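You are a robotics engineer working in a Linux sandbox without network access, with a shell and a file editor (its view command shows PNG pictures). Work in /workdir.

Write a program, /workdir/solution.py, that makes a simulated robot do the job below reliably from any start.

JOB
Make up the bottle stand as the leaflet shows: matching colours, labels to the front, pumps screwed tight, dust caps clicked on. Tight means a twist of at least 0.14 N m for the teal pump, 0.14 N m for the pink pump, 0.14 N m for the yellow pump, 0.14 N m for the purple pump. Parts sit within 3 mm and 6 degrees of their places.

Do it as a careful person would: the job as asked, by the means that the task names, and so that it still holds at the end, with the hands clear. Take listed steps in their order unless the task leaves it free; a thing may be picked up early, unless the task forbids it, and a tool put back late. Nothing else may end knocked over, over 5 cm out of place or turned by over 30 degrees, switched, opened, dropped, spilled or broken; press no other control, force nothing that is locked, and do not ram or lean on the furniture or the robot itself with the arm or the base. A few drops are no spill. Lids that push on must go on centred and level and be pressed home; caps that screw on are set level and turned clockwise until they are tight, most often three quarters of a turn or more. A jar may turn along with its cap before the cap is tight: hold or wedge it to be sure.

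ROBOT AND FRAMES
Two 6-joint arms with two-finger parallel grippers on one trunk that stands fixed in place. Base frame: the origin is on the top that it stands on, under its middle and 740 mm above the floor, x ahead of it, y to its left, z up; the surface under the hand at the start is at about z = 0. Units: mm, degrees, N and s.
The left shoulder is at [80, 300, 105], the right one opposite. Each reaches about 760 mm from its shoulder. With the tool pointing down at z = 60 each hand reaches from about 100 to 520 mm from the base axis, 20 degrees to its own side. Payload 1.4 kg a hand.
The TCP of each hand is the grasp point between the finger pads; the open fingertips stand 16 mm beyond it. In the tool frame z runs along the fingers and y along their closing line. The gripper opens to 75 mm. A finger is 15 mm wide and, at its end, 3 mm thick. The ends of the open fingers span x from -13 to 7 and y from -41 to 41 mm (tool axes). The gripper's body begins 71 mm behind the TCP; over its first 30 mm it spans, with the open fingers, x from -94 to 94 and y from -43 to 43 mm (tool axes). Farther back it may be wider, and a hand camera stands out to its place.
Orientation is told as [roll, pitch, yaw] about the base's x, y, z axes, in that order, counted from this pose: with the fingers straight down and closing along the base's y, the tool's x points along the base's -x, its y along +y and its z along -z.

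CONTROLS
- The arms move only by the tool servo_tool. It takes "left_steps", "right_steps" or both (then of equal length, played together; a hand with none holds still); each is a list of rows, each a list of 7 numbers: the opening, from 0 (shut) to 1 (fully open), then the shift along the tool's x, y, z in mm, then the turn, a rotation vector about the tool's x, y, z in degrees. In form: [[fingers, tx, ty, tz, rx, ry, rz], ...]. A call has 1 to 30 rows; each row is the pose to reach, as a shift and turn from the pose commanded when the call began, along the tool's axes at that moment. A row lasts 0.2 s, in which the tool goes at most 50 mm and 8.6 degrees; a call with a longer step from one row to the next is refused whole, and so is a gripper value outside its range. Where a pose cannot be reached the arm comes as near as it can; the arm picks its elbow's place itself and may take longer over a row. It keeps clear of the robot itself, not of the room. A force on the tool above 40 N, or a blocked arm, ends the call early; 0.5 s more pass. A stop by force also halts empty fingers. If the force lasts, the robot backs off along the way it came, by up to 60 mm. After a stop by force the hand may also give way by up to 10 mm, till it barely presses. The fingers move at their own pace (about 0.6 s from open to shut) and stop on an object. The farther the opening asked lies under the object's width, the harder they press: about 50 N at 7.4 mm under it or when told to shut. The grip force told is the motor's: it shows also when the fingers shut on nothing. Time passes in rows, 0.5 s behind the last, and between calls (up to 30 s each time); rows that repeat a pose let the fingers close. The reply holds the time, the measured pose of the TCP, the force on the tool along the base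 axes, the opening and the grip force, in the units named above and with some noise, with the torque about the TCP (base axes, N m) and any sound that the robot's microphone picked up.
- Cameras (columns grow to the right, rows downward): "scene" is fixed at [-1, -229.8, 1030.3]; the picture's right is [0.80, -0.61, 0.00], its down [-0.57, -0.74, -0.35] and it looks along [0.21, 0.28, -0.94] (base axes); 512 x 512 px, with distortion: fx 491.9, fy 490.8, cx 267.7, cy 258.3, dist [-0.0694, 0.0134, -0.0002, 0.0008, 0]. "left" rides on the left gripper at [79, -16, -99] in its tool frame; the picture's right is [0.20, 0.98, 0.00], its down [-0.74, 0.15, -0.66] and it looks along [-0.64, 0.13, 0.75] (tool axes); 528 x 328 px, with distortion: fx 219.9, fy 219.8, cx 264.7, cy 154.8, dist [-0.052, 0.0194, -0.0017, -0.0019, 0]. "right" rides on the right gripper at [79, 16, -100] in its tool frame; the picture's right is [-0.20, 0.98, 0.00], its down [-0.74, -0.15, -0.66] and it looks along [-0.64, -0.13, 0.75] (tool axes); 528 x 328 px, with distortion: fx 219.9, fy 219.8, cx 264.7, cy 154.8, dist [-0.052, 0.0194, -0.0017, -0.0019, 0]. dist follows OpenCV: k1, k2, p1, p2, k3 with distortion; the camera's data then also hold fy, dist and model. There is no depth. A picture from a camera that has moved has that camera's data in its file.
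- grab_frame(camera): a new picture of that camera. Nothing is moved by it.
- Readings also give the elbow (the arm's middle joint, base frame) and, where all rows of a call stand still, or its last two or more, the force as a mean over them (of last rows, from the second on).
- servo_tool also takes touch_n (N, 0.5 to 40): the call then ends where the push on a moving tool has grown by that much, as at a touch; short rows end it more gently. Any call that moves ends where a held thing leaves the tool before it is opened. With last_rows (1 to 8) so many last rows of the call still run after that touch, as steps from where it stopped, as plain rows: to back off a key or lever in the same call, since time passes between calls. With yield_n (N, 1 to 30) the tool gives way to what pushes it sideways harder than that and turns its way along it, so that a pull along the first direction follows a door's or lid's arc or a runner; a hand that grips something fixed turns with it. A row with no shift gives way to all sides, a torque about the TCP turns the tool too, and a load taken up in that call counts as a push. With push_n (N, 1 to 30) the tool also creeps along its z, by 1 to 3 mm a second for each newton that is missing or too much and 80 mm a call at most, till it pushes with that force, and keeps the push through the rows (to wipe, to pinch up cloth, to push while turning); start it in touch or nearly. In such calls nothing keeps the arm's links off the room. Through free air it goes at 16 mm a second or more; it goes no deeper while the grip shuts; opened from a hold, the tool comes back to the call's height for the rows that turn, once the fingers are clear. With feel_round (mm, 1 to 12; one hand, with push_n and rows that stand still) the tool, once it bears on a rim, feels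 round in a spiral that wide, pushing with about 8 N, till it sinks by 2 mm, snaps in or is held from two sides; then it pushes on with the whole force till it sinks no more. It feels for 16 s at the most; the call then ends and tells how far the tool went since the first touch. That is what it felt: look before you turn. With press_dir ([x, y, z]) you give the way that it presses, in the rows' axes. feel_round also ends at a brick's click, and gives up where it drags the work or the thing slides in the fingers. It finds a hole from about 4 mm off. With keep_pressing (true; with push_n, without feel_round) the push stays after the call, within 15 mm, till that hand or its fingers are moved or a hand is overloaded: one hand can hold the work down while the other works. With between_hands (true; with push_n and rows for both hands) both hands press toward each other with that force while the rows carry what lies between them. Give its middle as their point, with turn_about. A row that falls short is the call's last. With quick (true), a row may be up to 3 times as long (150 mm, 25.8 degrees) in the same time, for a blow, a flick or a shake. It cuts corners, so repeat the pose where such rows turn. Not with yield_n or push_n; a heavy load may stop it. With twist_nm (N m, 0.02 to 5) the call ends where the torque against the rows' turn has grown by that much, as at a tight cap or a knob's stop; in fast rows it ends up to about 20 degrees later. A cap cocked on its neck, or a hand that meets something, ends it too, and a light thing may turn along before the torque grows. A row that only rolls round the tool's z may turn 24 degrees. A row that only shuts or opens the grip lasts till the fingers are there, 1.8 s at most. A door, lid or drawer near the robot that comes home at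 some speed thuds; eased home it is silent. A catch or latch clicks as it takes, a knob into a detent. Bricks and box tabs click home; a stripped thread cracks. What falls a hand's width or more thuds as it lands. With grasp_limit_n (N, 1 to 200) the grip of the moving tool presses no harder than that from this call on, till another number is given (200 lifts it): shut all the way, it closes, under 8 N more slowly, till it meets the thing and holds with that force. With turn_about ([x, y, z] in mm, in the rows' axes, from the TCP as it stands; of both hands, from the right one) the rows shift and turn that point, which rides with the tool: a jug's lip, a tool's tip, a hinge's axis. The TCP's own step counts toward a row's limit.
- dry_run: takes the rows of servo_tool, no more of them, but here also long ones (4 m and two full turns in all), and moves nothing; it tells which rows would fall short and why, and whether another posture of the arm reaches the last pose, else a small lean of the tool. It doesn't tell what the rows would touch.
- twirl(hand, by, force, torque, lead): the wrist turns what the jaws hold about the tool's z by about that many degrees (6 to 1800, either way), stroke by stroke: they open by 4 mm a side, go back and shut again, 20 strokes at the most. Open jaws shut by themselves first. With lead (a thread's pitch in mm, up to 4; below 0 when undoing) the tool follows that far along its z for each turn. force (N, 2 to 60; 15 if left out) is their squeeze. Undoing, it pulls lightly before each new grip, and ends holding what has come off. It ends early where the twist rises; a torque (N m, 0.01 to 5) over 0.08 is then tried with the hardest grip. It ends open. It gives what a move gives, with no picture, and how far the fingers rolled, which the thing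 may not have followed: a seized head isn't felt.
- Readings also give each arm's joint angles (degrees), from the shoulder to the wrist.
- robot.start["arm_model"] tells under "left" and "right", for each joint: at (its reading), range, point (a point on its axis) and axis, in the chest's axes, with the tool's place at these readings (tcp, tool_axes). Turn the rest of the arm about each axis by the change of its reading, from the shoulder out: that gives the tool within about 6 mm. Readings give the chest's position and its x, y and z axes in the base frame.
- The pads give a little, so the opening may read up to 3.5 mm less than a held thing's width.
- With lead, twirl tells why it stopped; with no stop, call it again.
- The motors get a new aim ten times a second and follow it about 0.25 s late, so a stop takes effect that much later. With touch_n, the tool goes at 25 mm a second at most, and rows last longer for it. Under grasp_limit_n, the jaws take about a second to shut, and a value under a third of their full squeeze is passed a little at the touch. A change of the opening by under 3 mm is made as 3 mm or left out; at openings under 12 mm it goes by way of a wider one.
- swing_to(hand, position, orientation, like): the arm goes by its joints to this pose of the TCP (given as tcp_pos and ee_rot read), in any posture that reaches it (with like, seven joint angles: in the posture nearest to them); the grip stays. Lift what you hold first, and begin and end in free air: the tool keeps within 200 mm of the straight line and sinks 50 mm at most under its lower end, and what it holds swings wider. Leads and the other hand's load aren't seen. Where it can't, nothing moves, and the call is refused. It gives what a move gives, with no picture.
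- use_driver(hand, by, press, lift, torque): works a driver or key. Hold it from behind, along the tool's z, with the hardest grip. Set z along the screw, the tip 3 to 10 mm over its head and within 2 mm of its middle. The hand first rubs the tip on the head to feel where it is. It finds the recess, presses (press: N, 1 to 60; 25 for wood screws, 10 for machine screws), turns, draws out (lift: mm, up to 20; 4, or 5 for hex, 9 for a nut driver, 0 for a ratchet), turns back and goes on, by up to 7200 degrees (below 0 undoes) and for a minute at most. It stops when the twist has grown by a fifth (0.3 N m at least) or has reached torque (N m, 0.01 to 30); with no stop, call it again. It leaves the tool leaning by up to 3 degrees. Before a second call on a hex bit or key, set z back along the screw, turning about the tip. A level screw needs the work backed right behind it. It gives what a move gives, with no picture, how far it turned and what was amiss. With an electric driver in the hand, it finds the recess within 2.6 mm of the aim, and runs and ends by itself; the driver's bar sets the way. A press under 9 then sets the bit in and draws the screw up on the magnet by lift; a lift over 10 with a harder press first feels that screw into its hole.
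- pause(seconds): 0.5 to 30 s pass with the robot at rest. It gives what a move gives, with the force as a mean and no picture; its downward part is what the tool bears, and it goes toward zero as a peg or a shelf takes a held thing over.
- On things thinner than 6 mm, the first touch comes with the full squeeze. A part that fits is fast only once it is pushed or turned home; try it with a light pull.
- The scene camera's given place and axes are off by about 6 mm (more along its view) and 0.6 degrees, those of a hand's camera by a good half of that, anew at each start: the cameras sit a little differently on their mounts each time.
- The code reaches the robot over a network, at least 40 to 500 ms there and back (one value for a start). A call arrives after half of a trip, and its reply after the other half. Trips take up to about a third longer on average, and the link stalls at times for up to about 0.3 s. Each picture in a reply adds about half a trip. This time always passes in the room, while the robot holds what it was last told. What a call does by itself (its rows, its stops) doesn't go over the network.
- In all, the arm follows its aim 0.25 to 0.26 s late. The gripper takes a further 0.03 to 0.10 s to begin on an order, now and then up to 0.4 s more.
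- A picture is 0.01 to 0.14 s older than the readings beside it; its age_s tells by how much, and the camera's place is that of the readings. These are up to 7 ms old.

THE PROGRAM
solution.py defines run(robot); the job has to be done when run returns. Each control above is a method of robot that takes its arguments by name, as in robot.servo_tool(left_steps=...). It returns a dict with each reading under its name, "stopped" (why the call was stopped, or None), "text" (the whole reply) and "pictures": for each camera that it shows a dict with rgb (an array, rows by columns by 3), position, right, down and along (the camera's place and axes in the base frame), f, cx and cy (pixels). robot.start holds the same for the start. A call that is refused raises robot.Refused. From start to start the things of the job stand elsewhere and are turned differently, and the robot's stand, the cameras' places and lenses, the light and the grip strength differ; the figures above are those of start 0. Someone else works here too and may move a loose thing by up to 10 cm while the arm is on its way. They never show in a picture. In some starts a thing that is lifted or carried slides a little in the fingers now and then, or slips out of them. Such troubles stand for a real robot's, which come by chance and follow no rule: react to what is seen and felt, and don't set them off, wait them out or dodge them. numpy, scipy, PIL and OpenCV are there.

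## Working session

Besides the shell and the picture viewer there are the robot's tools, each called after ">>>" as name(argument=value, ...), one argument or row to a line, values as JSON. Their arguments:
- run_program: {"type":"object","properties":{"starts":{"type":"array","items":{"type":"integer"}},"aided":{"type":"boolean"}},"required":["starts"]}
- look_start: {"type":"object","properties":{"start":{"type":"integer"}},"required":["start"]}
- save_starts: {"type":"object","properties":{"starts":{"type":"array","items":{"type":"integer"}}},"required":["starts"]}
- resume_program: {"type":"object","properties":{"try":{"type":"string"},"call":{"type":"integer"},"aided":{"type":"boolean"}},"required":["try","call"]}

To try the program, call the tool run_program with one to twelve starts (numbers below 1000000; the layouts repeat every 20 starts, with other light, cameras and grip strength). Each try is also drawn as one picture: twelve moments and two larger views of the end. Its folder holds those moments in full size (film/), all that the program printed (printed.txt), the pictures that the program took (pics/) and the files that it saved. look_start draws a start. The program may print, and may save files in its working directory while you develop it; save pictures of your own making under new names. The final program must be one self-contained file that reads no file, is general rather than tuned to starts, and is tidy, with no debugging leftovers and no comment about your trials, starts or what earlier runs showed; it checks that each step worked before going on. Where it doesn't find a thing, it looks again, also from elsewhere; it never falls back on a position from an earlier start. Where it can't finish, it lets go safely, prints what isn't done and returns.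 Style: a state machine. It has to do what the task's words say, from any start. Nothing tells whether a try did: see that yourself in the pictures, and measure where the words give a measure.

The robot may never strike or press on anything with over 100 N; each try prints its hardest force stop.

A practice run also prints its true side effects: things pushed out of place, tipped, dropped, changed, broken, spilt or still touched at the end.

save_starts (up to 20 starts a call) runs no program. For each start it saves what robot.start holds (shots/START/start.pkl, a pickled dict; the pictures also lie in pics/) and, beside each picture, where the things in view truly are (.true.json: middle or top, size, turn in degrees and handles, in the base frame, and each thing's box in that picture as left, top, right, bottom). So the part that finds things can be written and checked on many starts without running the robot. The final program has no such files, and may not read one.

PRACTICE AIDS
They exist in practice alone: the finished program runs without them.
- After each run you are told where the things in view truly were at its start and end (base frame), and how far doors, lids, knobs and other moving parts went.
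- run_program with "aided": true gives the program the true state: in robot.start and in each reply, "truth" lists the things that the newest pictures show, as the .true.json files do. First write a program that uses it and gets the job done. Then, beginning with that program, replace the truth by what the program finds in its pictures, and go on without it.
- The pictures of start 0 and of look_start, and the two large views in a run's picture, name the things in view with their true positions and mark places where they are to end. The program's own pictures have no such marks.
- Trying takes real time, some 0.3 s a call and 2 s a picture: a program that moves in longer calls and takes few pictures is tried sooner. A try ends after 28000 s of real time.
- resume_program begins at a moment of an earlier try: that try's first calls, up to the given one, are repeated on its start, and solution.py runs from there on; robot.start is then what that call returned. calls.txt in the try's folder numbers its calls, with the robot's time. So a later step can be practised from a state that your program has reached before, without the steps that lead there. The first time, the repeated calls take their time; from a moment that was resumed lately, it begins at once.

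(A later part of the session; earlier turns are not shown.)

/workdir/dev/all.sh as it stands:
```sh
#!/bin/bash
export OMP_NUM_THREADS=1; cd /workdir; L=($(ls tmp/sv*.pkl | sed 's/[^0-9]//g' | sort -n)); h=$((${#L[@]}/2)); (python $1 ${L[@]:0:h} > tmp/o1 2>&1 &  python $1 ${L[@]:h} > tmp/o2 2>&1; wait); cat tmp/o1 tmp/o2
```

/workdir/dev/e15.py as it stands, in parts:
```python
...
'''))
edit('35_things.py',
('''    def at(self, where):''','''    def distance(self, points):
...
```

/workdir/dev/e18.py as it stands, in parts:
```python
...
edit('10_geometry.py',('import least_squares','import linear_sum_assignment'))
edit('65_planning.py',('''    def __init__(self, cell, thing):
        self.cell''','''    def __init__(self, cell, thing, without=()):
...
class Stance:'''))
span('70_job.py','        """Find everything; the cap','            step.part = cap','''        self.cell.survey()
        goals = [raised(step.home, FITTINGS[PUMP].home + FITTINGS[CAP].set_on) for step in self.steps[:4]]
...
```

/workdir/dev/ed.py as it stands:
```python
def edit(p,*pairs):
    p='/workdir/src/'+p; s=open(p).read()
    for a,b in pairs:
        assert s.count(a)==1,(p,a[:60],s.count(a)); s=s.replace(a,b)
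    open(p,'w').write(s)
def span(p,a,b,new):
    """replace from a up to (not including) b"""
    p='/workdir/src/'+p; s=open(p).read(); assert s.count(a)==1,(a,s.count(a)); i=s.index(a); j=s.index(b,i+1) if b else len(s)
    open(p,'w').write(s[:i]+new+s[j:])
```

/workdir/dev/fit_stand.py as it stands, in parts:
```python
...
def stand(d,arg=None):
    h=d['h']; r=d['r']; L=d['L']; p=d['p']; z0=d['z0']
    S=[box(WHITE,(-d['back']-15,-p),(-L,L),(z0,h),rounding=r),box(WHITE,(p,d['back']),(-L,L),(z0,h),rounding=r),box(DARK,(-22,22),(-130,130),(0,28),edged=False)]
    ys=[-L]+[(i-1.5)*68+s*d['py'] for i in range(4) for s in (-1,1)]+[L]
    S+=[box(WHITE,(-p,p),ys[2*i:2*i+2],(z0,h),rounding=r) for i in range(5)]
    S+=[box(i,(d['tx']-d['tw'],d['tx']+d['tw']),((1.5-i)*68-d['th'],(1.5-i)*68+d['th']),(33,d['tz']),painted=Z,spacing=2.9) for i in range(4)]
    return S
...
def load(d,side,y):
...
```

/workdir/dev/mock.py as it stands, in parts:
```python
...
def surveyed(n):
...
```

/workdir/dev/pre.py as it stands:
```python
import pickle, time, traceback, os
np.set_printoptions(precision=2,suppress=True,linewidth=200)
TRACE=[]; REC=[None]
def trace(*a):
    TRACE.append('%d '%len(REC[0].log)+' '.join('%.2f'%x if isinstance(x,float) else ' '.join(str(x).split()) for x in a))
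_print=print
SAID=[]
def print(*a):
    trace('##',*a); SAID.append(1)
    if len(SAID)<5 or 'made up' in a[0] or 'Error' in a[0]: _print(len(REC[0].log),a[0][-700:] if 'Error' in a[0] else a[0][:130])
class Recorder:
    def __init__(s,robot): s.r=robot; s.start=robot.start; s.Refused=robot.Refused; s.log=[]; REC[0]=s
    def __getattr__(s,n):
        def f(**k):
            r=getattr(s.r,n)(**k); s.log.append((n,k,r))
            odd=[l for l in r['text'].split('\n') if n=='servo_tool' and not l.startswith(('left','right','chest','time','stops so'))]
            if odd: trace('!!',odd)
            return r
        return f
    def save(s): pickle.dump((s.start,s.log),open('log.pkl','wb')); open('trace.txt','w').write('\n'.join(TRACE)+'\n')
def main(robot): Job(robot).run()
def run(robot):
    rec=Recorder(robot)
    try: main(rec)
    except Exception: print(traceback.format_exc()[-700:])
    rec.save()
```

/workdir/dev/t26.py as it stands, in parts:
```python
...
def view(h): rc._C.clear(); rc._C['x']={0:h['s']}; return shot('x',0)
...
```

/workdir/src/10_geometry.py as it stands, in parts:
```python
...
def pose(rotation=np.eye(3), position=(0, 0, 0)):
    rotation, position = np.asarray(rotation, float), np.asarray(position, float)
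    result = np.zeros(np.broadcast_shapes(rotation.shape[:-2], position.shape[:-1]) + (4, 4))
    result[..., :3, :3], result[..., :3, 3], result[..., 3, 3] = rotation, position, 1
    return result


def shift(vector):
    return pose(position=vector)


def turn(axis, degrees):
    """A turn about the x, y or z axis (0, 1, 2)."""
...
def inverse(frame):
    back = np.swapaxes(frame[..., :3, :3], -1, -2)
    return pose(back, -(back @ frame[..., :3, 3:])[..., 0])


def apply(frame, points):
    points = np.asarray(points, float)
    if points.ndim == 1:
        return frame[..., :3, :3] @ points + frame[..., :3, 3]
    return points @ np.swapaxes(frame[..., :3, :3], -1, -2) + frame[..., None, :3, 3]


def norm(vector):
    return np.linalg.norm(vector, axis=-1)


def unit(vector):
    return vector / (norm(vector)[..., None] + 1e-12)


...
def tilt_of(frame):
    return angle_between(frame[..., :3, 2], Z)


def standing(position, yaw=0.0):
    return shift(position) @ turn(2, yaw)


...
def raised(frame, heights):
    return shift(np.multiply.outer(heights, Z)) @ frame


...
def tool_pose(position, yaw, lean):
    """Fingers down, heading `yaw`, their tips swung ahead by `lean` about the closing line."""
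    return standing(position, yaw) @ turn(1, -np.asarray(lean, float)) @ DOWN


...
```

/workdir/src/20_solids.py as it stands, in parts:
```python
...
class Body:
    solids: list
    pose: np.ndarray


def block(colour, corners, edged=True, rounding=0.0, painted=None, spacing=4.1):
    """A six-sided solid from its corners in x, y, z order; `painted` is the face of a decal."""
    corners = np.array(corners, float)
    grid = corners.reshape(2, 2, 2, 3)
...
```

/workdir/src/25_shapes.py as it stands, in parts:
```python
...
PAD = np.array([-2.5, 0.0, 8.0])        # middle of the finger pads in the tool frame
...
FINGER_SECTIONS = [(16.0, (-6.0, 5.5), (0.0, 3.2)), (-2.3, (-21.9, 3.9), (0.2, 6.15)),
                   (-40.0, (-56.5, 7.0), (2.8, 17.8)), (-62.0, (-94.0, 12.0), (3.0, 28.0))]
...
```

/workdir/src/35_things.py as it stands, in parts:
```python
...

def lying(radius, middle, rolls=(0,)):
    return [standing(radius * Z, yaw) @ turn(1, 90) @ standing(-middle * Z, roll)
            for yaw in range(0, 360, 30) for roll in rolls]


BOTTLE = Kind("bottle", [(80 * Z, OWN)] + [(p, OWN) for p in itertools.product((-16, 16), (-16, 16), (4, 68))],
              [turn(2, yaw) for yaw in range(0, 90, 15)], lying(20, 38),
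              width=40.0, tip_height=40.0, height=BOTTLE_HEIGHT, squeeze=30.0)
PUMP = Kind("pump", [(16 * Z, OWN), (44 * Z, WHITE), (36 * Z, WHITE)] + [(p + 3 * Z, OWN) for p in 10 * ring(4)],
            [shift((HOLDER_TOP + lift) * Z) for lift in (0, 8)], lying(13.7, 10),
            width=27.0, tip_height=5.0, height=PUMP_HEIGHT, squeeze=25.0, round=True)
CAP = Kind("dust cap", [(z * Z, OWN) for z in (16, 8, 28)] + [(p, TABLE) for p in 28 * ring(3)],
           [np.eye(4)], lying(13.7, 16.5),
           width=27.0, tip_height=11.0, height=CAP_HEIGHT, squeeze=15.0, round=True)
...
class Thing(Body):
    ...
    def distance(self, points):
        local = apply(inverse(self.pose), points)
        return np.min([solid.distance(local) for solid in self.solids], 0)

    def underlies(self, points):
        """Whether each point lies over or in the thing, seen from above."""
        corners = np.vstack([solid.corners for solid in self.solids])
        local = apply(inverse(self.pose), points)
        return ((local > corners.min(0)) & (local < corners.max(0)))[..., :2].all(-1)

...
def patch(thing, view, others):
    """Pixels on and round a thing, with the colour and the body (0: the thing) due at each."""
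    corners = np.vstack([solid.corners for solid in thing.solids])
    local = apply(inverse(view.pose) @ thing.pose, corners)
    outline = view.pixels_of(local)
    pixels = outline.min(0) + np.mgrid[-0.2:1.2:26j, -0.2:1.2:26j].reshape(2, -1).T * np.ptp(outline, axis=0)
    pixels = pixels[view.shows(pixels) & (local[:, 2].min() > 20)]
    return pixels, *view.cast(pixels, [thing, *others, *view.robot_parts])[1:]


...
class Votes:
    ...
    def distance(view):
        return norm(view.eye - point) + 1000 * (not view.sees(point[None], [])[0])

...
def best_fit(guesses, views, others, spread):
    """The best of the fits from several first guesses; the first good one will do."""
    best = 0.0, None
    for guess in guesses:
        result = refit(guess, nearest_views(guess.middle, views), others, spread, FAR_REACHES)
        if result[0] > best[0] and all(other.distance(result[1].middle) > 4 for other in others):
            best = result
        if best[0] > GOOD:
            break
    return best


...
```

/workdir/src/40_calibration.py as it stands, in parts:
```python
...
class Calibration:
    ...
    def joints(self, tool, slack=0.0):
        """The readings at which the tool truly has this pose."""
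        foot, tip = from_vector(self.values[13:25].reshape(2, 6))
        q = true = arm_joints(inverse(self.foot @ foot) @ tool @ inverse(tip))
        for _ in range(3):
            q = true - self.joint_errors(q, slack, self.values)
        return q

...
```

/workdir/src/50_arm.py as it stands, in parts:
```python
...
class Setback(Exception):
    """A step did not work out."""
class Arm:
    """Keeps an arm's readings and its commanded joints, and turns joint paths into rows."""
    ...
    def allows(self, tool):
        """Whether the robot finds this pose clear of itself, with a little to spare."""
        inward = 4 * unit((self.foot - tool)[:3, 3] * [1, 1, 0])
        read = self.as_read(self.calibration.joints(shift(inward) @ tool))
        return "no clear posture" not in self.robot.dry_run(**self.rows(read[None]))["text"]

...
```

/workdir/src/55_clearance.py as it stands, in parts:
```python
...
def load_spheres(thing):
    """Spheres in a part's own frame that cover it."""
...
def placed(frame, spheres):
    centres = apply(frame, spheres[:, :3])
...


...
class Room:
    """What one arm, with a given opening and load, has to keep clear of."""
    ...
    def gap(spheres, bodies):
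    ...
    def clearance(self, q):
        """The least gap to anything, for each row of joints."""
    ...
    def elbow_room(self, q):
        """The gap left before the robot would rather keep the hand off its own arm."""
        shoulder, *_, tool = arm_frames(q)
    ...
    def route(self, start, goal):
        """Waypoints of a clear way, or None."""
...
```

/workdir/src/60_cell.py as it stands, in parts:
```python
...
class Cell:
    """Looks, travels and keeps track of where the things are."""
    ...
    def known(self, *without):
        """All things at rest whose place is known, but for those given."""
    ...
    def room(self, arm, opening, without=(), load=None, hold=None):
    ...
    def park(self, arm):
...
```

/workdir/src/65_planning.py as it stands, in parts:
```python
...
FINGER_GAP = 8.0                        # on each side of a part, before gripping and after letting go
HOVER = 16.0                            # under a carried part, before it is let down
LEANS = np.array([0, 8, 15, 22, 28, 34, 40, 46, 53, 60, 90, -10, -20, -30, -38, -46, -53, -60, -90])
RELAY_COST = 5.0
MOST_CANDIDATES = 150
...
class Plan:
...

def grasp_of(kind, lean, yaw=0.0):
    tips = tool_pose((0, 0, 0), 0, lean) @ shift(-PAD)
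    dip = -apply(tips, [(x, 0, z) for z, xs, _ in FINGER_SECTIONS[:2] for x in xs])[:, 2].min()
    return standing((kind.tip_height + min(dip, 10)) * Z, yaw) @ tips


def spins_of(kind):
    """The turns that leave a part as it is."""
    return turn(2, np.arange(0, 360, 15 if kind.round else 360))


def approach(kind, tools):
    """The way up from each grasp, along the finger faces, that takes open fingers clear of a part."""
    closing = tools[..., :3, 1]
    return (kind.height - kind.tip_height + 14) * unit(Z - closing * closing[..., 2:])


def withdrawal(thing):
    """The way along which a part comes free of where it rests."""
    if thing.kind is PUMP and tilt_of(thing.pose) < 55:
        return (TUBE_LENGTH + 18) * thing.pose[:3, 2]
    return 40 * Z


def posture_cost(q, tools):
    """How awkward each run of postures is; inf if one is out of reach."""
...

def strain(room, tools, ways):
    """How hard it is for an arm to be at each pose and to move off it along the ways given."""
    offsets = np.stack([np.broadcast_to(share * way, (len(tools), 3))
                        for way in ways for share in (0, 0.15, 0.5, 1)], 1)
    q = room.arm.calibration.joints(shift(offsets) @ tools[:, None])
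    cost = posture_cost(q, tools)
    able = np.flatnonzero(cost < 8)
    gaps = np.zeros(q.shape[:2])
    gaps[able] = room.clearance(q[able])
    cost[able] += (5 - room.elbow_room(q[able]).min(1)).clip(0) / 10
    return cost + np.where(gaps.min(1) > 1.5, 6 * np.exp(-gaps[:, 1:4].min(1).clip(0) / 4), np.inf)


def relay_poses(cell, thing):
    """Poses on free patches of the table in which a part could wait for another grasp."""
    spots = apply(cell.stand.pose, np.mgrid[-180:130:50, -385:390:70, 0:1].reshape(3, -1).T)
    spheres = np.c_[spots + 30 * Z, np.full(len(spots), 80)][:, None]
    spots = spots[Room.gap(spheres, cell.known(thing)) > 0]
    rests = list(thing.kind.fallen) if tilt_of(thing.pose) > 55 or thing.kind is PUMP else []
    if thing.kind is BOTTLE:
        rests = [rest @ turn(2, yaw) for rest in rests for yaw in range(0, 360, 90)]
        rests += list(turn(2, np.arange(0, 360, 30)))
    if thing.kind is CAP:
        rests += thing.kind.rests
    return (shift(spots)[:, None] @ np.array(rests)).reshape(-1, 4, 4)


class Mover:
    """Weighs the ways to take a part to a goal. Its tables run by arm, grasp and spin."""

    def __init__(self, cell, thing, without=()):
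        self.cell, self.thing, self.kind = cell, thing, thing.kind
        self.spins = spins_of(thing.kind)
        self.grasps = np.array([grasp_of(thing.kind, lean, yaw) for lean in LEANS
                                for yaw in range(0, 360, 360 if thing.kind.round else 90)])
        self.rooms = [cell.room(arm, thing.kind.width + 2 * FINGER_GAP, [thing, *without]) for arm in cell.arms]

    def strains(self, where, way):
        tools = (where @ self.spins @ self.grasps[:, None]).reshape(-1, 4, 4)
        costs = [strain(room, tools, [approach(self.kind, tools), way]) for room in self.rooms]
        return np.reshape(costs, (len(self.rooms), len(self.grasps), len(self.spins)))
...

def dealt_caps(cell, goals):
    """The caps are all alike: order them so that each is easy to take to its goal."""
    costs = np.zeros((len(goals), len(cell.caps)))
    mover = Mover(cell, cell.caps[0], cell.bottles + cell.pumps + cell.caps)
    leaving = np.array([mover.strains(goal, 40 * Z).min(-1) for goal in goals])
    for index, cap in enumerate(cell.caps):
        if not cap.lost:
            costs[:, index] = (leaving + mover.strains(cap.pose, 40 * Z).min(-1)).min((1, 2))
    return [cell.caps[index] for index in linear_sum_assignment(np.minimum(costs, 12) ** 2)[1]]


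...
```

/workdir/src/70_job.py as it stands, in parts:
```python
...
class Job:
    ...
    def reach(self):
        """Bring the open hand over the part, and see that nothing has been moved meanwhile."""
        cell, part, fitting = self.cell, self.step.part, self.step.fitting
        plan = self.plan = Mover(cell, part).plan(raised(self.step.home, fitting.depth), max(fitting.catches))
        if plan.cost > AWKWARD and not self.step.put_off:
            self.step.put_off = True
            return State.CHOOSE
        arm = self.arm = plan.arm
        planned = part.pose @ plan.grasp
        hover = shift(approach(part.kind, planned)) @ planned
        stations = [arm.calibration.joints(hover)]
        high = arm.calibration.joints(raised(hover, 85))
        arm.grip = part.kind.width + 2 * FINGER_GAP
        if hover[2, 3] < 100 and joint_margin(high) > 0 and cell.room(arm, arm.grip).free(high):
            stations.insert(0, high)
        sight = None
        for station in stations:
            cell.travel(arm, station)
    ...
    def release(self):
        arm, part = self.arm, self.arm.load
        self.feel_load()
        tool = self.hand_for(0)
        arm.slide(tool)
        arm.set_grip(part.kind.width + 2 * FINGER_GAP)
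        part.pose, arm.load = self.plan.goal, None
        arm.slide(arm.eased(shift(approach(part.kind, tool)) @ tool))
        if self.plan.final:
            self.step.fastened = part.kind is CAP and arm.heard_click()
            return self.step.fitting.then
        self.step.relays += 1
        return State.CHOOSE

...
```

```bash
cd /workdir/dev; cat > e19.py <<'E'
from ed import *
edit('65_planning.py',('''LEANS = np.array([0, 8, 15, 22, 28, 34, 40, 46, 53, 60, 90, -10, -20, -30, -38, -46, -53, -60, -90])
''','''LEANS = np.r_[-165:-120:15, -120:120:7.5, 120:181:15]      # of the fingers against a part's axis
'''))
span('65_planning.py','def grasp_of(','def spins_of','''def grasp_of(kind, lean, yaw):
    """Steep grasps serve fallen parts; they use the very tips, to stay off the table."""
    tips = tool_pose((0, 0, 0), 0, lean) @ shift(-PAD - 3 * Z * (abs(lean) > 40))
    dip = -apply(tips, [(x, 0, z) for z, xs, _ in FINGER_SECTIONS[:2] for x in xs])[:, 2].min()
    return standing((kind.tip_height + min(dip, 10 if abs(lean) < 85 else 4)) * Z, yaw) @ tips


''')
span('65_planning.py','def approach(','def withdrawal','''def approach(thing, where, tools):
    """The way up from each grasp, along the finger faces, that takes open fingers clear of a part."""
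    closing, top = tools[..., :3, 1], apply(where, thing.corners)[:, 2].max()
    return (top - apply(tools, PAD)[..., 2:] + 22) * unit(Z - closing * closing[..., 2:])


''')
span('65_planning.py','def strain(','def dealt_caps','''def strain(room, tools, ways):
    """How hard it is for an arm to be at each pose and to move off it along the ways given."""
    offsets = np.stack([np.broadcast_to(share * way, (len(tools), 3))
                        for way in ways for share in (0, 0.15, 0.5, 1)], 1)
    result = np.full(len(tools), np.inf)
    able = np.flatnonzero((tilt_of(tools) > 88) & (abs(tools[:, 2, 1]) < 0.7))
    q = room.arm.calibration.joints(shift(offsets[able]) @ tools[able, None])
    cost = posture_cost(q, tools[able])
    able, q, cost = able[cost < 9], q[cost < 9], cost[cost < 9]
    gaps = room.clearance(q)
    result[able] = (cost + (5 - room.elbow_room(q).min(1)).clip(0) / 10
                    + np.where(gaps.min(1) > 1.5, 6 * np.exp(-gaps[:, 1:4].min(1).clip(0) / 4), np.inf))
    return result


def relay_spots(cell, thing):
    """Roomy patches of the table: one handy for each arm, and one for both."""
    spots = apply(cell.stand.pose, np.mgrid[-180:130:25, -385:390:35, 0:1].reshape(3, -1).T)
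    gaps = np.min([other.distance(spots + 20 * Z) for other in cell.known(thing)], 0)
    left, right = (((norm(spots - arm.foot[:3, 3]) - 340) / 90) ** 2 for arm in cell.arms)
    best = {np.argmin(reach + 20 * np.exp(-gaps / 35)) for reach in (left, right, np.maximum(left, right))}
    return [spots[index] for index in sorted(best) if gaps[index] > 65]


def relay_poses(cell, thing):
    """Poses in which a part could wait for another grasp."""
    kind = thing.kind
    rests = list(kind.fallen) if tilt_of(thing.pose) > 55 or kind is PUMP else []
    if kind is BOTTLE:
        rests = [rest @ turn(2, yaw) for rest in rests for yaw in range(0, 360, 90)]
        rests += list(turn(2, np.arange(0, 360, 30)))
    if kind is CAP:
        rests += kind.rests
    return [shift(spot) @ rest for spot in relay_spots(cell, thing) for rest in rests]


class Mover:
    """Weighs the ways to take a part to a goal. Its tables run by arm, grasp and spin."""

    def __init__(self, cell, thing, without=()):
        self.cell, self.thing = cell, thing
        self.spins = spins_of(thing.kind)
        self.grasps = np.array([grasp_of(thing.kind, lean, yaw) for lean in LEANS
                                for yaw in range(0, 360, 360 if thing.kind.round else 90)])
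        self.rooms = [cell.room(arm, thing.kind.width + 2 * FINGER_GAP, [thing, *without]) for arm in cell.arms]

    def strains(self, where, way):
        tools = (where @ self.spins @ self.grasps[:, None]).reshape(-1, 4, 4)
        costs = [strain(room, tools, [approach(self.thing, where, tools), way]) for room in self.rooms]
        return np.reshape(costs, (len(self.rooms), len(self.grasps), len(self.spins)))

    def allowed(self, arm, where, grasp):
        self.cell.park(self.cell.other(arm))
        tool = where @ grasp
        return arm.allows(tool) and arm.allows(shift(approach(self.thing, where, tool)) @ tool)

    @staticmethod
    def costs_to_go(leaving):
        """The cost of putting the part down in each pose and of getting it on to the first pose."""
        totals = leaving + np.r_[0, np.full(len(leaving) - 1, np.inf)][:, None, None]
        for _ in range(4):
            totals[1:] = leaving[1:] + RELAY_COST + (leaving[1:] + totals.min(0)).min((1, 2), keepdims=True)
        return totals

    def plan(self, goal, drop):
        """The first move of the easiest way to let the part down by `drop` into its goal."""
        taking = self.strains(self.thing.pose, withdrawal(self.thing))
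        ends, leaving = [goal], [self.strains(goal, (drop + HOVER) * Z)]
        for _ in range(MOST_CANDIDATES):
            if len(ends) == 1 and (taking.min(-1) + leaving[0].min(-1)).min() > RELAY_COST + 2 and taking.min() < np.inf:
                ends += relay_poses(self.cell, self.thing)
                leaving += [self.strains(where, 40 * Z) for where in ends[1:]]
            totals = taking.min(-1) + self.costs_to_go(np.min(leaving, -1))
            if not np.isfinite(totals.min()):
                break
            end, side, index = np.unravel_index(totals.argmin(), totals.shape)
            arm, grasp = self.cell.arms[side], self.grasps[index]
            first, last = taking[side, index].argmin(), leaving[end][side, index].argmin()
            if not self.allowed(arm, self.thing.pose, self.spins[first] @ grasp):
                taking[side, index, first] = np.inf
            elif not self.allowed(arm, ends[end], self.spins[last] @ grasp):
                leaving[end][side, index, last] = np.inf
            else:
                trace("plan", self.thing.name, arm.side, LEANS[index * len(LEANS) // len(self.grasps)], totals.min(), end)
                return Plan(arm, self.spins[first] @ grasp, ends[end] @ self.spins[last - first],
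                            end == 0, totals.min())
        raise Setback(f"no grasp takes the {self.thing.name} to its place")


''')
edit('20_solids.py',('''    solids: list
    pose: np.ndarray
''','''    solids: list
    pose: np.ndarray

    @property
    def corners(self):
        return np.vstack([solid.corners for solid in self.solids])
'''))
edit('35_things.py',('''        corners = np.vstack([solid.corners for solid in self.solids])
        local = apply(inverse(self.pose), points)
        return ((local > corners.min(0)) & (local < corners.max(0)))''','''        local = apply(inverse(self.pose), points)
        return ((local > self.corners.min(0)) & (local < self.corners.max(0)))'''),
('''    corners = np.vstack([solid.corners for solid in thing.solids])
    local = apply(inverse(view.pose) @ thing.pose, corners)''','''    local = apply(inverse(view.pose) @ thing.pose, thing.corners)'''),
('''def lying(radius, middle, rolls=(0,)):
    return [standing(radius * Z, yaw) @ turn(1, 90) @ standing(-middle * Z, roll)
            for yaw in range(0, 360, 30) for roll in rolls]''','''def lying(height, middle, tilt=90):
    return [standing(height * Z, yaw) @ turn(1, tilt) @ shift(-middle * Z) for yaw in range(0, 360, 30)]'''),
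('lying(13.7, 10)','lying(15.5, 10, 101)'),
('''all(other.distance(result[1].middle) > 4 for other in others):''','''all(norm(other.middle - result[1].middle) > 20
                                       for other in others if other.kind is guess.kind):'''))
edit('70_job.py',('approach(part.kind, planned)','approach(part, part.pose, planned)'),('approach(kind, tools)','approach(arm.load, self.plan.goal, tools)'),('approach(part.kind, tool)','approach(part, part.pose, tool)'))
E
python e19.py; cat > t37.py <<'E'
# planning for random fallen parts
from mock import *
Arm.allows=lambda s,t:True; Cell.park=lambda s,a:None
for n in map(int,sys.argv[1:]):
    if n>19 and n<99: continue
    c,views,true=surveyed(n%100); del views; rng=np.random.default_rng(n)
    for t,p in zip(c.things,pickle.load(open(f'/workdir/tmp/found{n%100}.pkl','rb'))): t.pose=p; t.lost=False
    out=[]; t0=time.time()
    for things,z,z1,drop in ((c.bottles,11,11,23),(c.pumps,89,81.5,70),(c.caps,101.8,100.7,27)):
        K=rng.integers(4)
        for k,t in enumerate(things):
            G=c.stand.pose@shift([0,(1.5-k)*68,0]); s=''
            if k==K:
                P0=t.pose
                while True:
                    p=(P0+rng.random()*(G-P0))[:2,3]+rng.normal(0,50,2); rest=t.kind.fallen[0]@turn(2,90*rng.integers(4))
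                    if t.kind is CAP and rng.random()<.4: rest=shift(33.2*Z)@turn(0,180)
                    t.pose=standing([*p,0],rng.random()*360)@rest
                    if Room.gap(placed(t.pose,load_spheres(t)),c.known(t))>0: break
                s='(%d,%d)'%tuple(p)
                for _ in range(6):
                    try: p=Mover(c,t).plan(raised(G,z),drop)
                    except Setback: s+='NONE%d gap%.0f'%(np.isfinite(Mover(c,t).strains(t.pose,40*Z)).sum(),Room.gap(placed(t.pose,np.array([[*t.solids[0].centre,0]])),c.known(t))); break
                    a=p.arm; T=t.pose@p.grasp; q=a.calibration.joints(shift(approach(t,t.pose,T))@T)
                    if c.room(a,t.kind.width+16).route(a.home,q) is None: s+='NOWAY'
                    a.load=t
                    if c.room(a,t.kind.width,load=t,hold=inverse(p.grasp)).route(a.calibration.joints(shift(withdrawal(t))@T),a.calibration.joints(raised(p.goal@p.grasp,drop*p.final+16))) is None: s+='NOCARRY'
                    a.load=None
                    s+='%s%.0f/%.0f:%.0f'%(p.arm.side[0],180-tilt_of(T),180-tilt_of(p.goal@p.grasp),p.cost); t.pose=p.goal
                    if p.final: break
                    s+='>'
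                out.append(s)
            t.pose=raised(G,z1)
    print(n,' | '.join(out),round(time.time()-t0),flush=True)
E
./all.sh dev/t37.py
```

```text
0 (392,238)NONE0 gap17 | (356,-162)NONE0 gap51 | (342,-390)r38/53:5 3
1 (219,201)l8/8:12>l38/53:7 | (226,178)l19/83:10 | (235,-82)NONE76 gap62 36
2 (353,389)l0/0:16>l38/53:10>l8/8:0 | (383,-67)NONE0 gap51 | (182,108)NONE101 gap77 41
3 (375,138)l38/53:11>r8/8:1 | (201,-106)l4/4:12>r41/60:6 | (134,-306)NONE0 gap14 32
4 (170,-15)r38/53:15>l23/23:2 | (301,-270)NONE0 gap26 | (264,-442)NONE28 gap21 30
5 (258,257)l0/0:16>l38/53:10>l8/8:0 | (202,-55)l4/4:12>l41/60:6 | (328,-198)NONE0 gap37 49
6 (92,55)l45/45:27>l38/53:10>l0/0:0 | (249,-292)NONE0 gap18 | (231,-115)NONE47 gap29 50
7 (386,390)l8/8:16>l38/53:10>l0/0:1 | (222,98)l41/60:15 | (403,218)NONE35 gap42 55
8 (237,108)NOCARRYl30/60:9 | (300,-358)NONE0 gap51 | (214,-499)NONE82 gap100 37
9 (100,403)l23/23:13>l45/45:5 | (307,120)l19/19:15>l41/60:7 | (227,234)NONE0 gap25 31
10 (462,299)l15/15:12>l38/53:6 | (198,-11)NOCARRYr41/60:9 | (302,-58)NONE0 gap16 19
11 (425,67)l30/60:8 | (225,-269)r24/19:15>r41/60:6 | (324,-383)NONE0 gap53 26
12 (258,187)NONE0 gap28 | (275,-179)NONE0 gap50 | (126,-299)NONE0 gap100 3
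13 (414,-405)r0/0:15>l38/53:10>r8/8:1 | (234,-520)NONE0 gap50 | (250,-594)NONE0 gap52 30
14 (441,345)l8/8:20>l45/45:15>l15/15:1 | (282,-86)NOCARRYl18/12:17>l41/60:6 | (387,-120)NONE17 gap16 41
15 (385,207)l8/8:16>l38/53:10>r8/8:1 | (196,-138)r15/4:13>l41/60:7 | (296,-288)NONE57 gap62 53
16 (317,84)l15/15:17>l38/53:10>r0/0:1 | (173,-226)r24/83:11 | (318,-490)r38/53:5 48
17 (239,105)l38/53:13>l23/23:2 | (208,-257)NONE0 gap51 | (297,-359)NONE0 gap53 18
18 (344,-6)r38/53:12>r15/15:2 | (217,-446)NONE0 gap30 | (152,-280)r8/83:12 37
19 (261,252)l8/8:16>l38/53:10>l8/8:0 | (391,-81)r4/4:12>l41/60:6 | (302,-216)NONE0 gap50 48
```

```bash
cd /workdir; ls; wc -l src/*.py; cat dev/build.sh; cat src/10_geometry.py src/20_solids.py src/25_shapes.py
```

```text
dev
pics
runs
shots
solution.py
src
start0
tmp
   170 src/10_geometry.py
   117 src/20_solids.py
    80 src/25_shapes.py
   224 src/30_view.py
   277 src/35_things.py
    69 src/40_calibration.py
   149 src/50_arm.py
   137 src/55_clearance.py
   275 src/60_cell.py
   186 src/65_planning.py
   494 src/70_job.py
     2 src/90_main.py
  2180 total
#!/bin/bash
# build.sh: the real program (trace lines dropped); build.sh dev [extra.py]: with recorder and trace
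cd /workdir
if [ -n "$1" ]; then shift; cat src/[0-8]*.py dev/pre.py "$@" > solution.py; else cat src/*.py | grep -v 'trace(' > solution.py; fi
python -c "import ast;ast.parse(open('/workdir/solution.py').read())"
import enum
import functools
import itertools
from dataclasses import dataclass, field

import cv2
import numpy as np
from scipy.optimize import linear_sum_assignment
from scipy.spatial import ConvexHull
from scipy.spatial.transform import Rotation

# ---------------------------------------------------------------------------
# Poses (4 x 4 matrices, mm and degrees; most helpers also take stacks of them)
# ---------------------------------------------------------------------------

X, Y, Z = np.eye(3)


def pose(rotation=np.eye(3), position=(0, 0, 0)):
    rotation, position = np.asarray(rotation, float), np.asarray(position, float)
    result = np.zeros(np.broadcast_shapes(rotation.shape[:-2], position.shape[:-1]) + (4, 4))
    result[..., :3, :3], result[..., :3, 3], result[..., 3, 3] = rotation, position, 1
    return result


def shift(vector):
    return pose(position=vector)


def turn(axis, degrees):
    """A turn about the x, y or z axis (0, 1, 2)."""
    angle = np.radians(degrees)
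    result = np.zeros(np.shape(angle) + (4, 4)) + np.eye(4)
    a, b = (axis + 1) % 3, (axis + 2) % 3
    result[..., a, a] = result[..., b, b] = np.cos(angle)
    result[..., b, a] = np.sin(angle)
    result[..., a, b] = -np.sin(angle)
    return result


def from_vector(vector):
    """The pose for a shift followed by a rotation vector."""
    vector = np.array(vector, float)
    return pose(Rotation.from_rotvec(vector[..., 3:], degrees=True).as_matrix(), vector[..., :3])


def to_vector(frame):
    turned = Rotation.from_matrix(frame[..., :3, :3].copy()).as_rotvec(degrees=True)
    return np.concatenate([frame[..., :3, 3], turned], -1)


def inverse(frame):
    back = np.swapaxes(frame[..., :3, :3], -1, -2)
    return pose(back, -(back @ frame[..., :3, 3:])[..., 0])


def apply(frame, points):
    points = np.asarray(points, float)
    if points.ndim == 1:
        return frame[..., :3, :3] @ points + frame[..., :3, 3]
    return points @ np.swapaxes(frame[..., :3, :3], -1, -2) + frame[..., None, :3, 3]


def norm(vector):
    return np.linalg.norm(vector, axis=-1)


def unit(vector):
    return vector / (norm(vector)[..., None] + 1e-12)


def dot(a, b):
    return (a * b).sum(-1)


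def wrap(degrees, period=360):
    return (degrees + period / 2) % period - period / 2


def bearing(vector):
    return np.degrees(np.arctan2(vector[..., 1], vector[..., 0]))


def angle_between(a, b):
    return np.degrees(np.arccos(np.clip(dot(unit(a), unit(b)), -1, 1)))


def tilt_of(frame):
    return angle_between(frame[..., :3, 2], Z)


def standing(position, yaw=0.0):
    return shift(position) @ turn(2, yaw)


def levelled(frame, height=0.0):
    return standing([*frame[:2, 3], height], bearing(frame[:3, 0]))


def raised(frame, heights):
    return shift(np.multiply.outer(heights, Z)) @ frame


# ---------------------------------------------------------------------------
# Arm kinematics. Joints: base, shoulder, elbow, wrist pitch, wrist swing, roll
# ---------------------------------------------------------------------------

DOWN = pose(np.diag([-1.0, 1.0, -1.0]))
SHOULDER = np.array([20.0, 0.0, 105.0])      # from the foot of the base axis
UPPER_ARM = np.array([0.0, 0.0, 264.0])
FOREARM = np.array([-60.0, 0.0, 245.0])
WRIST_LINK = 74.1
WRIST_TO_TCP = np.array([44.0, 0.0, 166.3])
JOINT_LOW = np.array([-145.0, -88.0, 2.0, -88.0, -88.0, -118.0])
JOINT_HIGH = np.array([145.0, 118.0, 175.0, 88.0, 88.0, 118.0])
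ELBOW_STRAIGHT = np.degrees(np.arctan2(-FOREARM[0], FOREARM[2]))


def tool_pose(position, yaw, lean):
    """Fingers down, heading `yaw`, their tips swung ahead by `lean` about the closing line."""
    return standing(position, yaw) @ turn(1, -np.asarray(lean, float)) @ DOWN


def arm_frames(q):
    """Frames of the shoulder, elbow, pitch joint, wrist and tool, from the foot of the arm."""
    shoulder = turn(2, q[..., 0]) @ shift(SHOULDER) @ turn(1, q[..., 1])
    elbow = shoulder @ shift(UPPER_ARM) @ turn(1, q[..., 2])
    pitch = elbow @ shift(FOREARM) @ turn(1, q[..., 3] - 180)
    wrist = pitch @ shift(-WRIST_LINK * Z) @ turn(0, q[..., 4])
    return shoulder, elbow, pitch, wrist, wrist @ turn(2, q[..., 5]) @ DOWN @ shift(WRIST_TO_TCP)


def arm_joints(tool):
    """Joint angles for a tool pose; out of reach, the elbow comes out straight."""
    wrist = apply(tool, -WRIST_TO_TCP)
    base = bearing(wrist)
    local = turn(2, -base) @ tool @ DOWN
    pitch = np.arctan2(local[..., 0, 2], local[..., 2, 2])
    swing = -np.arcsin(np.clip(local[..., 1, 2], -1, 1))
    roll = np.arctan2(local[..., 1, 0], local[..., 1, 1])
    out = norm(wrist[..., :2]) + WRIST_LINK * np.sin(pitch) - SHOULDER[0]
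    up = wrist[..., 2] + WRIST_LINK * np.cos(pitch) - SHOULDER[2]
    a, b = norm(UPPER_ARM), norm(FOREARM)
    bend = np.arccos(np.clip((out ** 2 + up ** 2 - a * a - b * b) / (2 * a * b), -1, 1))
    shoulder = np.degrees(np.arctan2(out, up) - np.arctan2(b * np.sin(bend), a + b * np.cos(bend)))
    elbow = np.degrees(bend) + ELBOW_STRAIGHT
    return np.stack([base, shoulder, elbow, np.degrees(pitch) + 180 - shoulder - elbow,
                     np.degrees(swing), np.degrees(roll)], -1)


def joint_margin(q):
    """Degrees left to the nearest joint end or to a nearly straight elbow."""
    ends = np.minimum(q - JOINT_LOW, JOINT_HIGH - q).min(-1)
    return np.minimum(ends, (q[..., 2] - ELBOW_STRAIGHT - 12) / 2)


def gravity_torque(q):
    """Rough torque (N m) of the arm's own weight on each joint."""
    shoulder, elbow, pitch, wrist, tool = arm_frames(q)
    weights = [(14.0, apply(shoulder, UPPER_ARM / 2)), (10.0, apply(elbow, FOREARM / 2)),
               (4.5, pitch[..., :3, 3]), (4.0, wrist[..., :3, 3]),
               (7.0, apply(tool, [-40, 0, -100]))]
    torque = np.zeros(q.shape)
    for index, (frame, axis) in enumerate([(shoulder, 1), (elbow, 1), (pitch, 1), (wrist, 0)]):
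        moment = sum(weight * (at - frame[..., :3, 3]) for weight, at in weights[index:]) / 1000
        torque[..., index + 1] = (moment[..., 0] * frame[..., 1, axis]
                                  - moment[..., 1] * frame[..., 0, axis])
    return torque


# ---------------------------------------------------------------------------
# Shapes: convex solids that serve for seeing, hiding and clearance alike
# ---------------------------------------------------------------------------

TEAL, PINK, YELLOW, PURPLE, WHITE, GREY, DARK, WOOD, TABLE = range(9)
SET_COLOURS = {TEAL: "teal", PINK: "pink", YELLOW: "yellow", PURPLE: "purple"}


@dataclass
class Edges:
    """Samples along edges, each between a face and a side, rounded by `radius`."""
    points: np.ndarray
    face: np.ndarray
    side: np.ndarray
    radius: float = 0.0
    painted: bool = False       # shows wherever its face does, not only on the outline

    def seen_from(self, eye):
        """Points and outward directions of the samples that show as a border."""
        sight = unit(eye - self.points)
        face, side = dot(sight, self.face), dot(sight, self.side)
        if self.painted:
            return self.points[face > 0.15], self.side[face > 0.15]
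        outward = unit(abs(side)[:, None] * self.face + abs(face)[:, None] * self.side)
        points = self.points + self.radius * (outward - self.face - self.side)
        return points[face * side < 0], outward[face * side < 0]


@dataclass
class Flanks:
    """The two sides of a cylinder about the z axis."""
    radius: float
    heights: np.ndarray

    def seen_from(self, eye):
        spread = np.arccos(min(self.radius / (norm(eye[:2]) + 1e-9), 1.0))
        angles = np.arctan2(eye[1], eye[0]) + np.repeat([spread, -spread], len(self.heights))
        outward = np.stack([np.cos(angles), np.sin(angles), 0 * angles], 1)
        return self.radius * outward + np.tile(self.heights, 2)[:, None] * Z, outward


class Solid:
    """A convex solid of one colour, with the edges by which it is located."""

    def __init__(self, colour, corners, edges=()):
        self.colour, self.corners, self.edges = colour, np.asarray(corners, float), list(edges)
        planes = np.unique(ConvexHull(self.corners).equations.round(5), axis=0)
        self.normals, self.offsets = planes[:, :3], planes[:, 3]
        self.centre = self.corners.mean(0)
        self.radius = norm(self.corners - self.centre).max()

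    def distance(self, points):
        """A lower bound of the distance to the solid, negative inside."""
        return (points @ self.normals.T + self.offsets).max(-1)

    def depth(self, eye, rays):
        """How far each ray runs before it meets the solid."""
        slope = self.normals @ rays.T
        with np.errstate(divide="ignore", invalid="ignore"):
            run = -(self.normals @ eye + self.offsets)[:, None] / slope
        enter = np.where(slope < 0, run, -np.inf).max(0)
        leave = np.where(slope >= 0, run, np.inf).min(0)
        return np.where((enter < leave) & (enter > 0), enter, np.inf)


@dataclass(eq=False)
class Body:
    solids: list
    pose: np.ndarray

    @property
    def corners(self):
        return np.vstack([solid.corners for solid in self.solids])


def block(colour, corners, edged=True, rounding=0.0, painted=None, spacing=4.1):
    """A six-sided solid from its corners in x, y, z order; `painted` is the face of a decal."""
    corners = np.array(corners, float)
    grid = corners.reshape(2, 2, 2, 3)
    normals = {}
    for axis, end in itertools.product(range(3), range(2)):
        face = grid.take(end, axis)
        normal = unit(np.cross(face[1, 1] - face[0, 0], face[1, 0] - face[0, 1]))
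        normals[axis, end] = normal * np.sign(normal @ (face.mean((0, 1)) - corners.mean(0)))
    samples = []
    for first, second in itertools.permutations(normals, 2):
        wanted = first < second if painted is None else normals[first] @ painted > 0.9
        if wanted and first[0] != second[0]:
            ends = dict([first, second])
            start, stop = grid[tuple(ends.get(axis, slice(None)) for axis in range(3))]
            for point in np.linspace(start, stop, int(norm(stop - start) / spacing) + 3)[1:-1]:
                samples.append([point, normals[first], normals[second]])
    edges = [Edges(*np.swapaxes(samples, 0, 1), rounding, painted is not None)] if edged else []
    return Solid(colour, corners, edges)


def box(colour, xs, ys, zs, **style):
    return block(colour, list(itertools.product(xs, ys, zs)), **style)


def ring(count):
    angles = np.arange(count) * 2 * np.pi / count
    return np.stack([np.cos(angles), np.sin(angles), 0 * angles], 1)


def rim(radius, height, face, rounding=0.0, painted=False):
    side = ring(36)
    return Edges(radius * side + height * Z, np.tile(face, (36, 1)), side, rounding, painted)


def cylinder(colour, radius, low, high, edged=True, rounding=0.0):
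    corners = np.vstack([radius * ring(16) + height * Z for height in (low, high)])
    edges = [rim(radius, low, -Z, rounding), rim(radius, high, Z, rounding),
             Flanks(radius, np.linspace(low, high, int((high - low) / 2) + 3)[1:-1])]
    return Solid(colour, corners, edges if edged else [])


@functools.lru_cache(maxsize=64)
def hand_solids(opening):
    """The fingers and the palm in the tool frame."""
    solids = [box(DARK, (-94, 14), (-50, 50), (-101, -60), edged=False)]
    for side, level in itertools.product((1, -1), range(3)):
        corners = [[xs[i], side * (opening / 2 + ys[j]), z] for i in (0, 1) for j in (0, 1)
                   for z, xs, ys in FINGER_SECTIONS[level:level + 2]]
        solids.append(block(DARK, corners, edged=level < 2, spacing=2.9))
    return solids


PAD = np.array([-2.5, 0.0, 8.0])        # middle of the finger pads in the tool frame
NAIL = np.array([5.5, 0.0, 16.0])       # the lowest edge of fingers that lean ahead
FINGER_SECTIONS = [(16.0, (-6.0, 5.5), (0.0, 3.2)), (-2.3, (-21.9, 3.9), (0.2, 6.15)),
                   (-40.0, (-56.5, 7.0), (2.8, 17.8)), (-62.0, (-94.0, 12.0), (3.0, 28.0))]


POCKET_PITCH, POCKET_HALF, STAND_TOP = 68.0, 21.3, 34.0


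def stand_solids():
    """The stand about the middle of its pocket row; the colour tabs lie toward -x."""
    half, heights, style = POCKET_HALF, (2.0, STAND_TOP), {"rounding": 2.15}
    middles = [(1.5 - colour) * POCKET_PITCH for colour in SET_COLOURS]
    walls = np.sort([-140.8, 140.8] + [y + end for y in middles for end in (-half, half)])
    return ([box(WHITE, xs, walls[[0, -1]], heights, **style) for xs in ((-60.7, -half), (half, 45.7))]
            + [box(WHITE, (-half, half), ys, heights, **style) for ys in walls.reshape(-1, 2)]
            + [box(DARK, (-22, 22), (-130, 130), (0, 28), edged=False)]
            + [box(colour, (-52.05, -32.05), (y - 20, y + 20), (33, 34.2), painted=Z, spacing=2.9)
               for colour, y in zip(SET_COLOURS, middles)])


BOTTLE_HEIGHT, PUMP_HEIGHT, TUBE_LENGTH, CAP_HEIGHT, HOLDER_TOP = 86.0, 47.0, 62.0, 33.2, 76.0


def bottle_solids(colour):
    """A bottle about the middle of its foot; the label faces -x."""
    mouth = cylinder(DARK, 6.1, BOTTLE_HEIGHT - 1, BOTTLE_HEIGHT + 0.1)
    mouth.edges = [rim(6.1, BOTTLE_HEIGHT, Z, painted=True)]
    return [box(colour, (-20, 20), (-20, 20), (0.3, 70.7), rounding=3.0),
            cylinder(colour, 10.2, 70.7, BOTTLE_HEIGHT, rounding=0.5), mouth,
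            box(WHITE, (-20.1, -19), (-16.15, 16.15), (28.1, 65.1), painted=-X, spacing=3.3)]


def pump_solids(colour):
    """A pump about the lower end of its collar."""
    return [cylinder(colour, 13.7, 0, 17.8, rounding=0.5),
            cylinder(colour, 11.8, 17.8, 24, rounding=0.5),
            cylinder(colour, 7, 24, 28, edged=False),
            cylinder(WHITE, 8.2, 32.4, PUMP_HEIGHT, rounding=1.0)]


def tube_solid():
    """The dip tube under a pump; it shows well only from near by."""
    tube = cylinder(WHITE, 2.1, -TUBE_LENGTH, 0)
    tube.edges = [rim(2.1, -TUBE_LENGTH, -Z, 1.5), Flanks(2.1, np.linspace(4 - TUBE_LENGTH, -4, 14))]
    return tube


def cap_solids(colour):
    """A dust cap about the middle of its open end."""
    return [cylinder(colour, 13.7, 0.5, CAP_HEIGHT)]


def holder_solids():
    """The pump holder: a board on two legs with feet."""
    solids = [box(WOOD, (-115.4, 115.4), (-25.2, 25.2), (66, HOLDER_TOP), rounding=1.0)]
    for end in (-110.3, 110.3):
        solids += [box(WOOD, (end - 5, end + 5), (-25.2, 25.2), (6, 66), rounding=1.0),
                   box(WOOD, (end - 10.6, end + 10.6), (-45, 45), (0, 6), rounding=1.0)]
    return solids


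def leaflet_solids():
    """The leaflet on its easel, about the middle of its front lower edge; it leans toward +x."""
    corners = [[xs[end], y, z] for end in (0, 1) for y in (-210, 210)
               for z, xs in ((0, (0, 150)), (265, (140, 150)))]
    return [block(WHITE, corners, painted=unit(np.array([-265.0, 0, 140])), spacing=9.0)]
```

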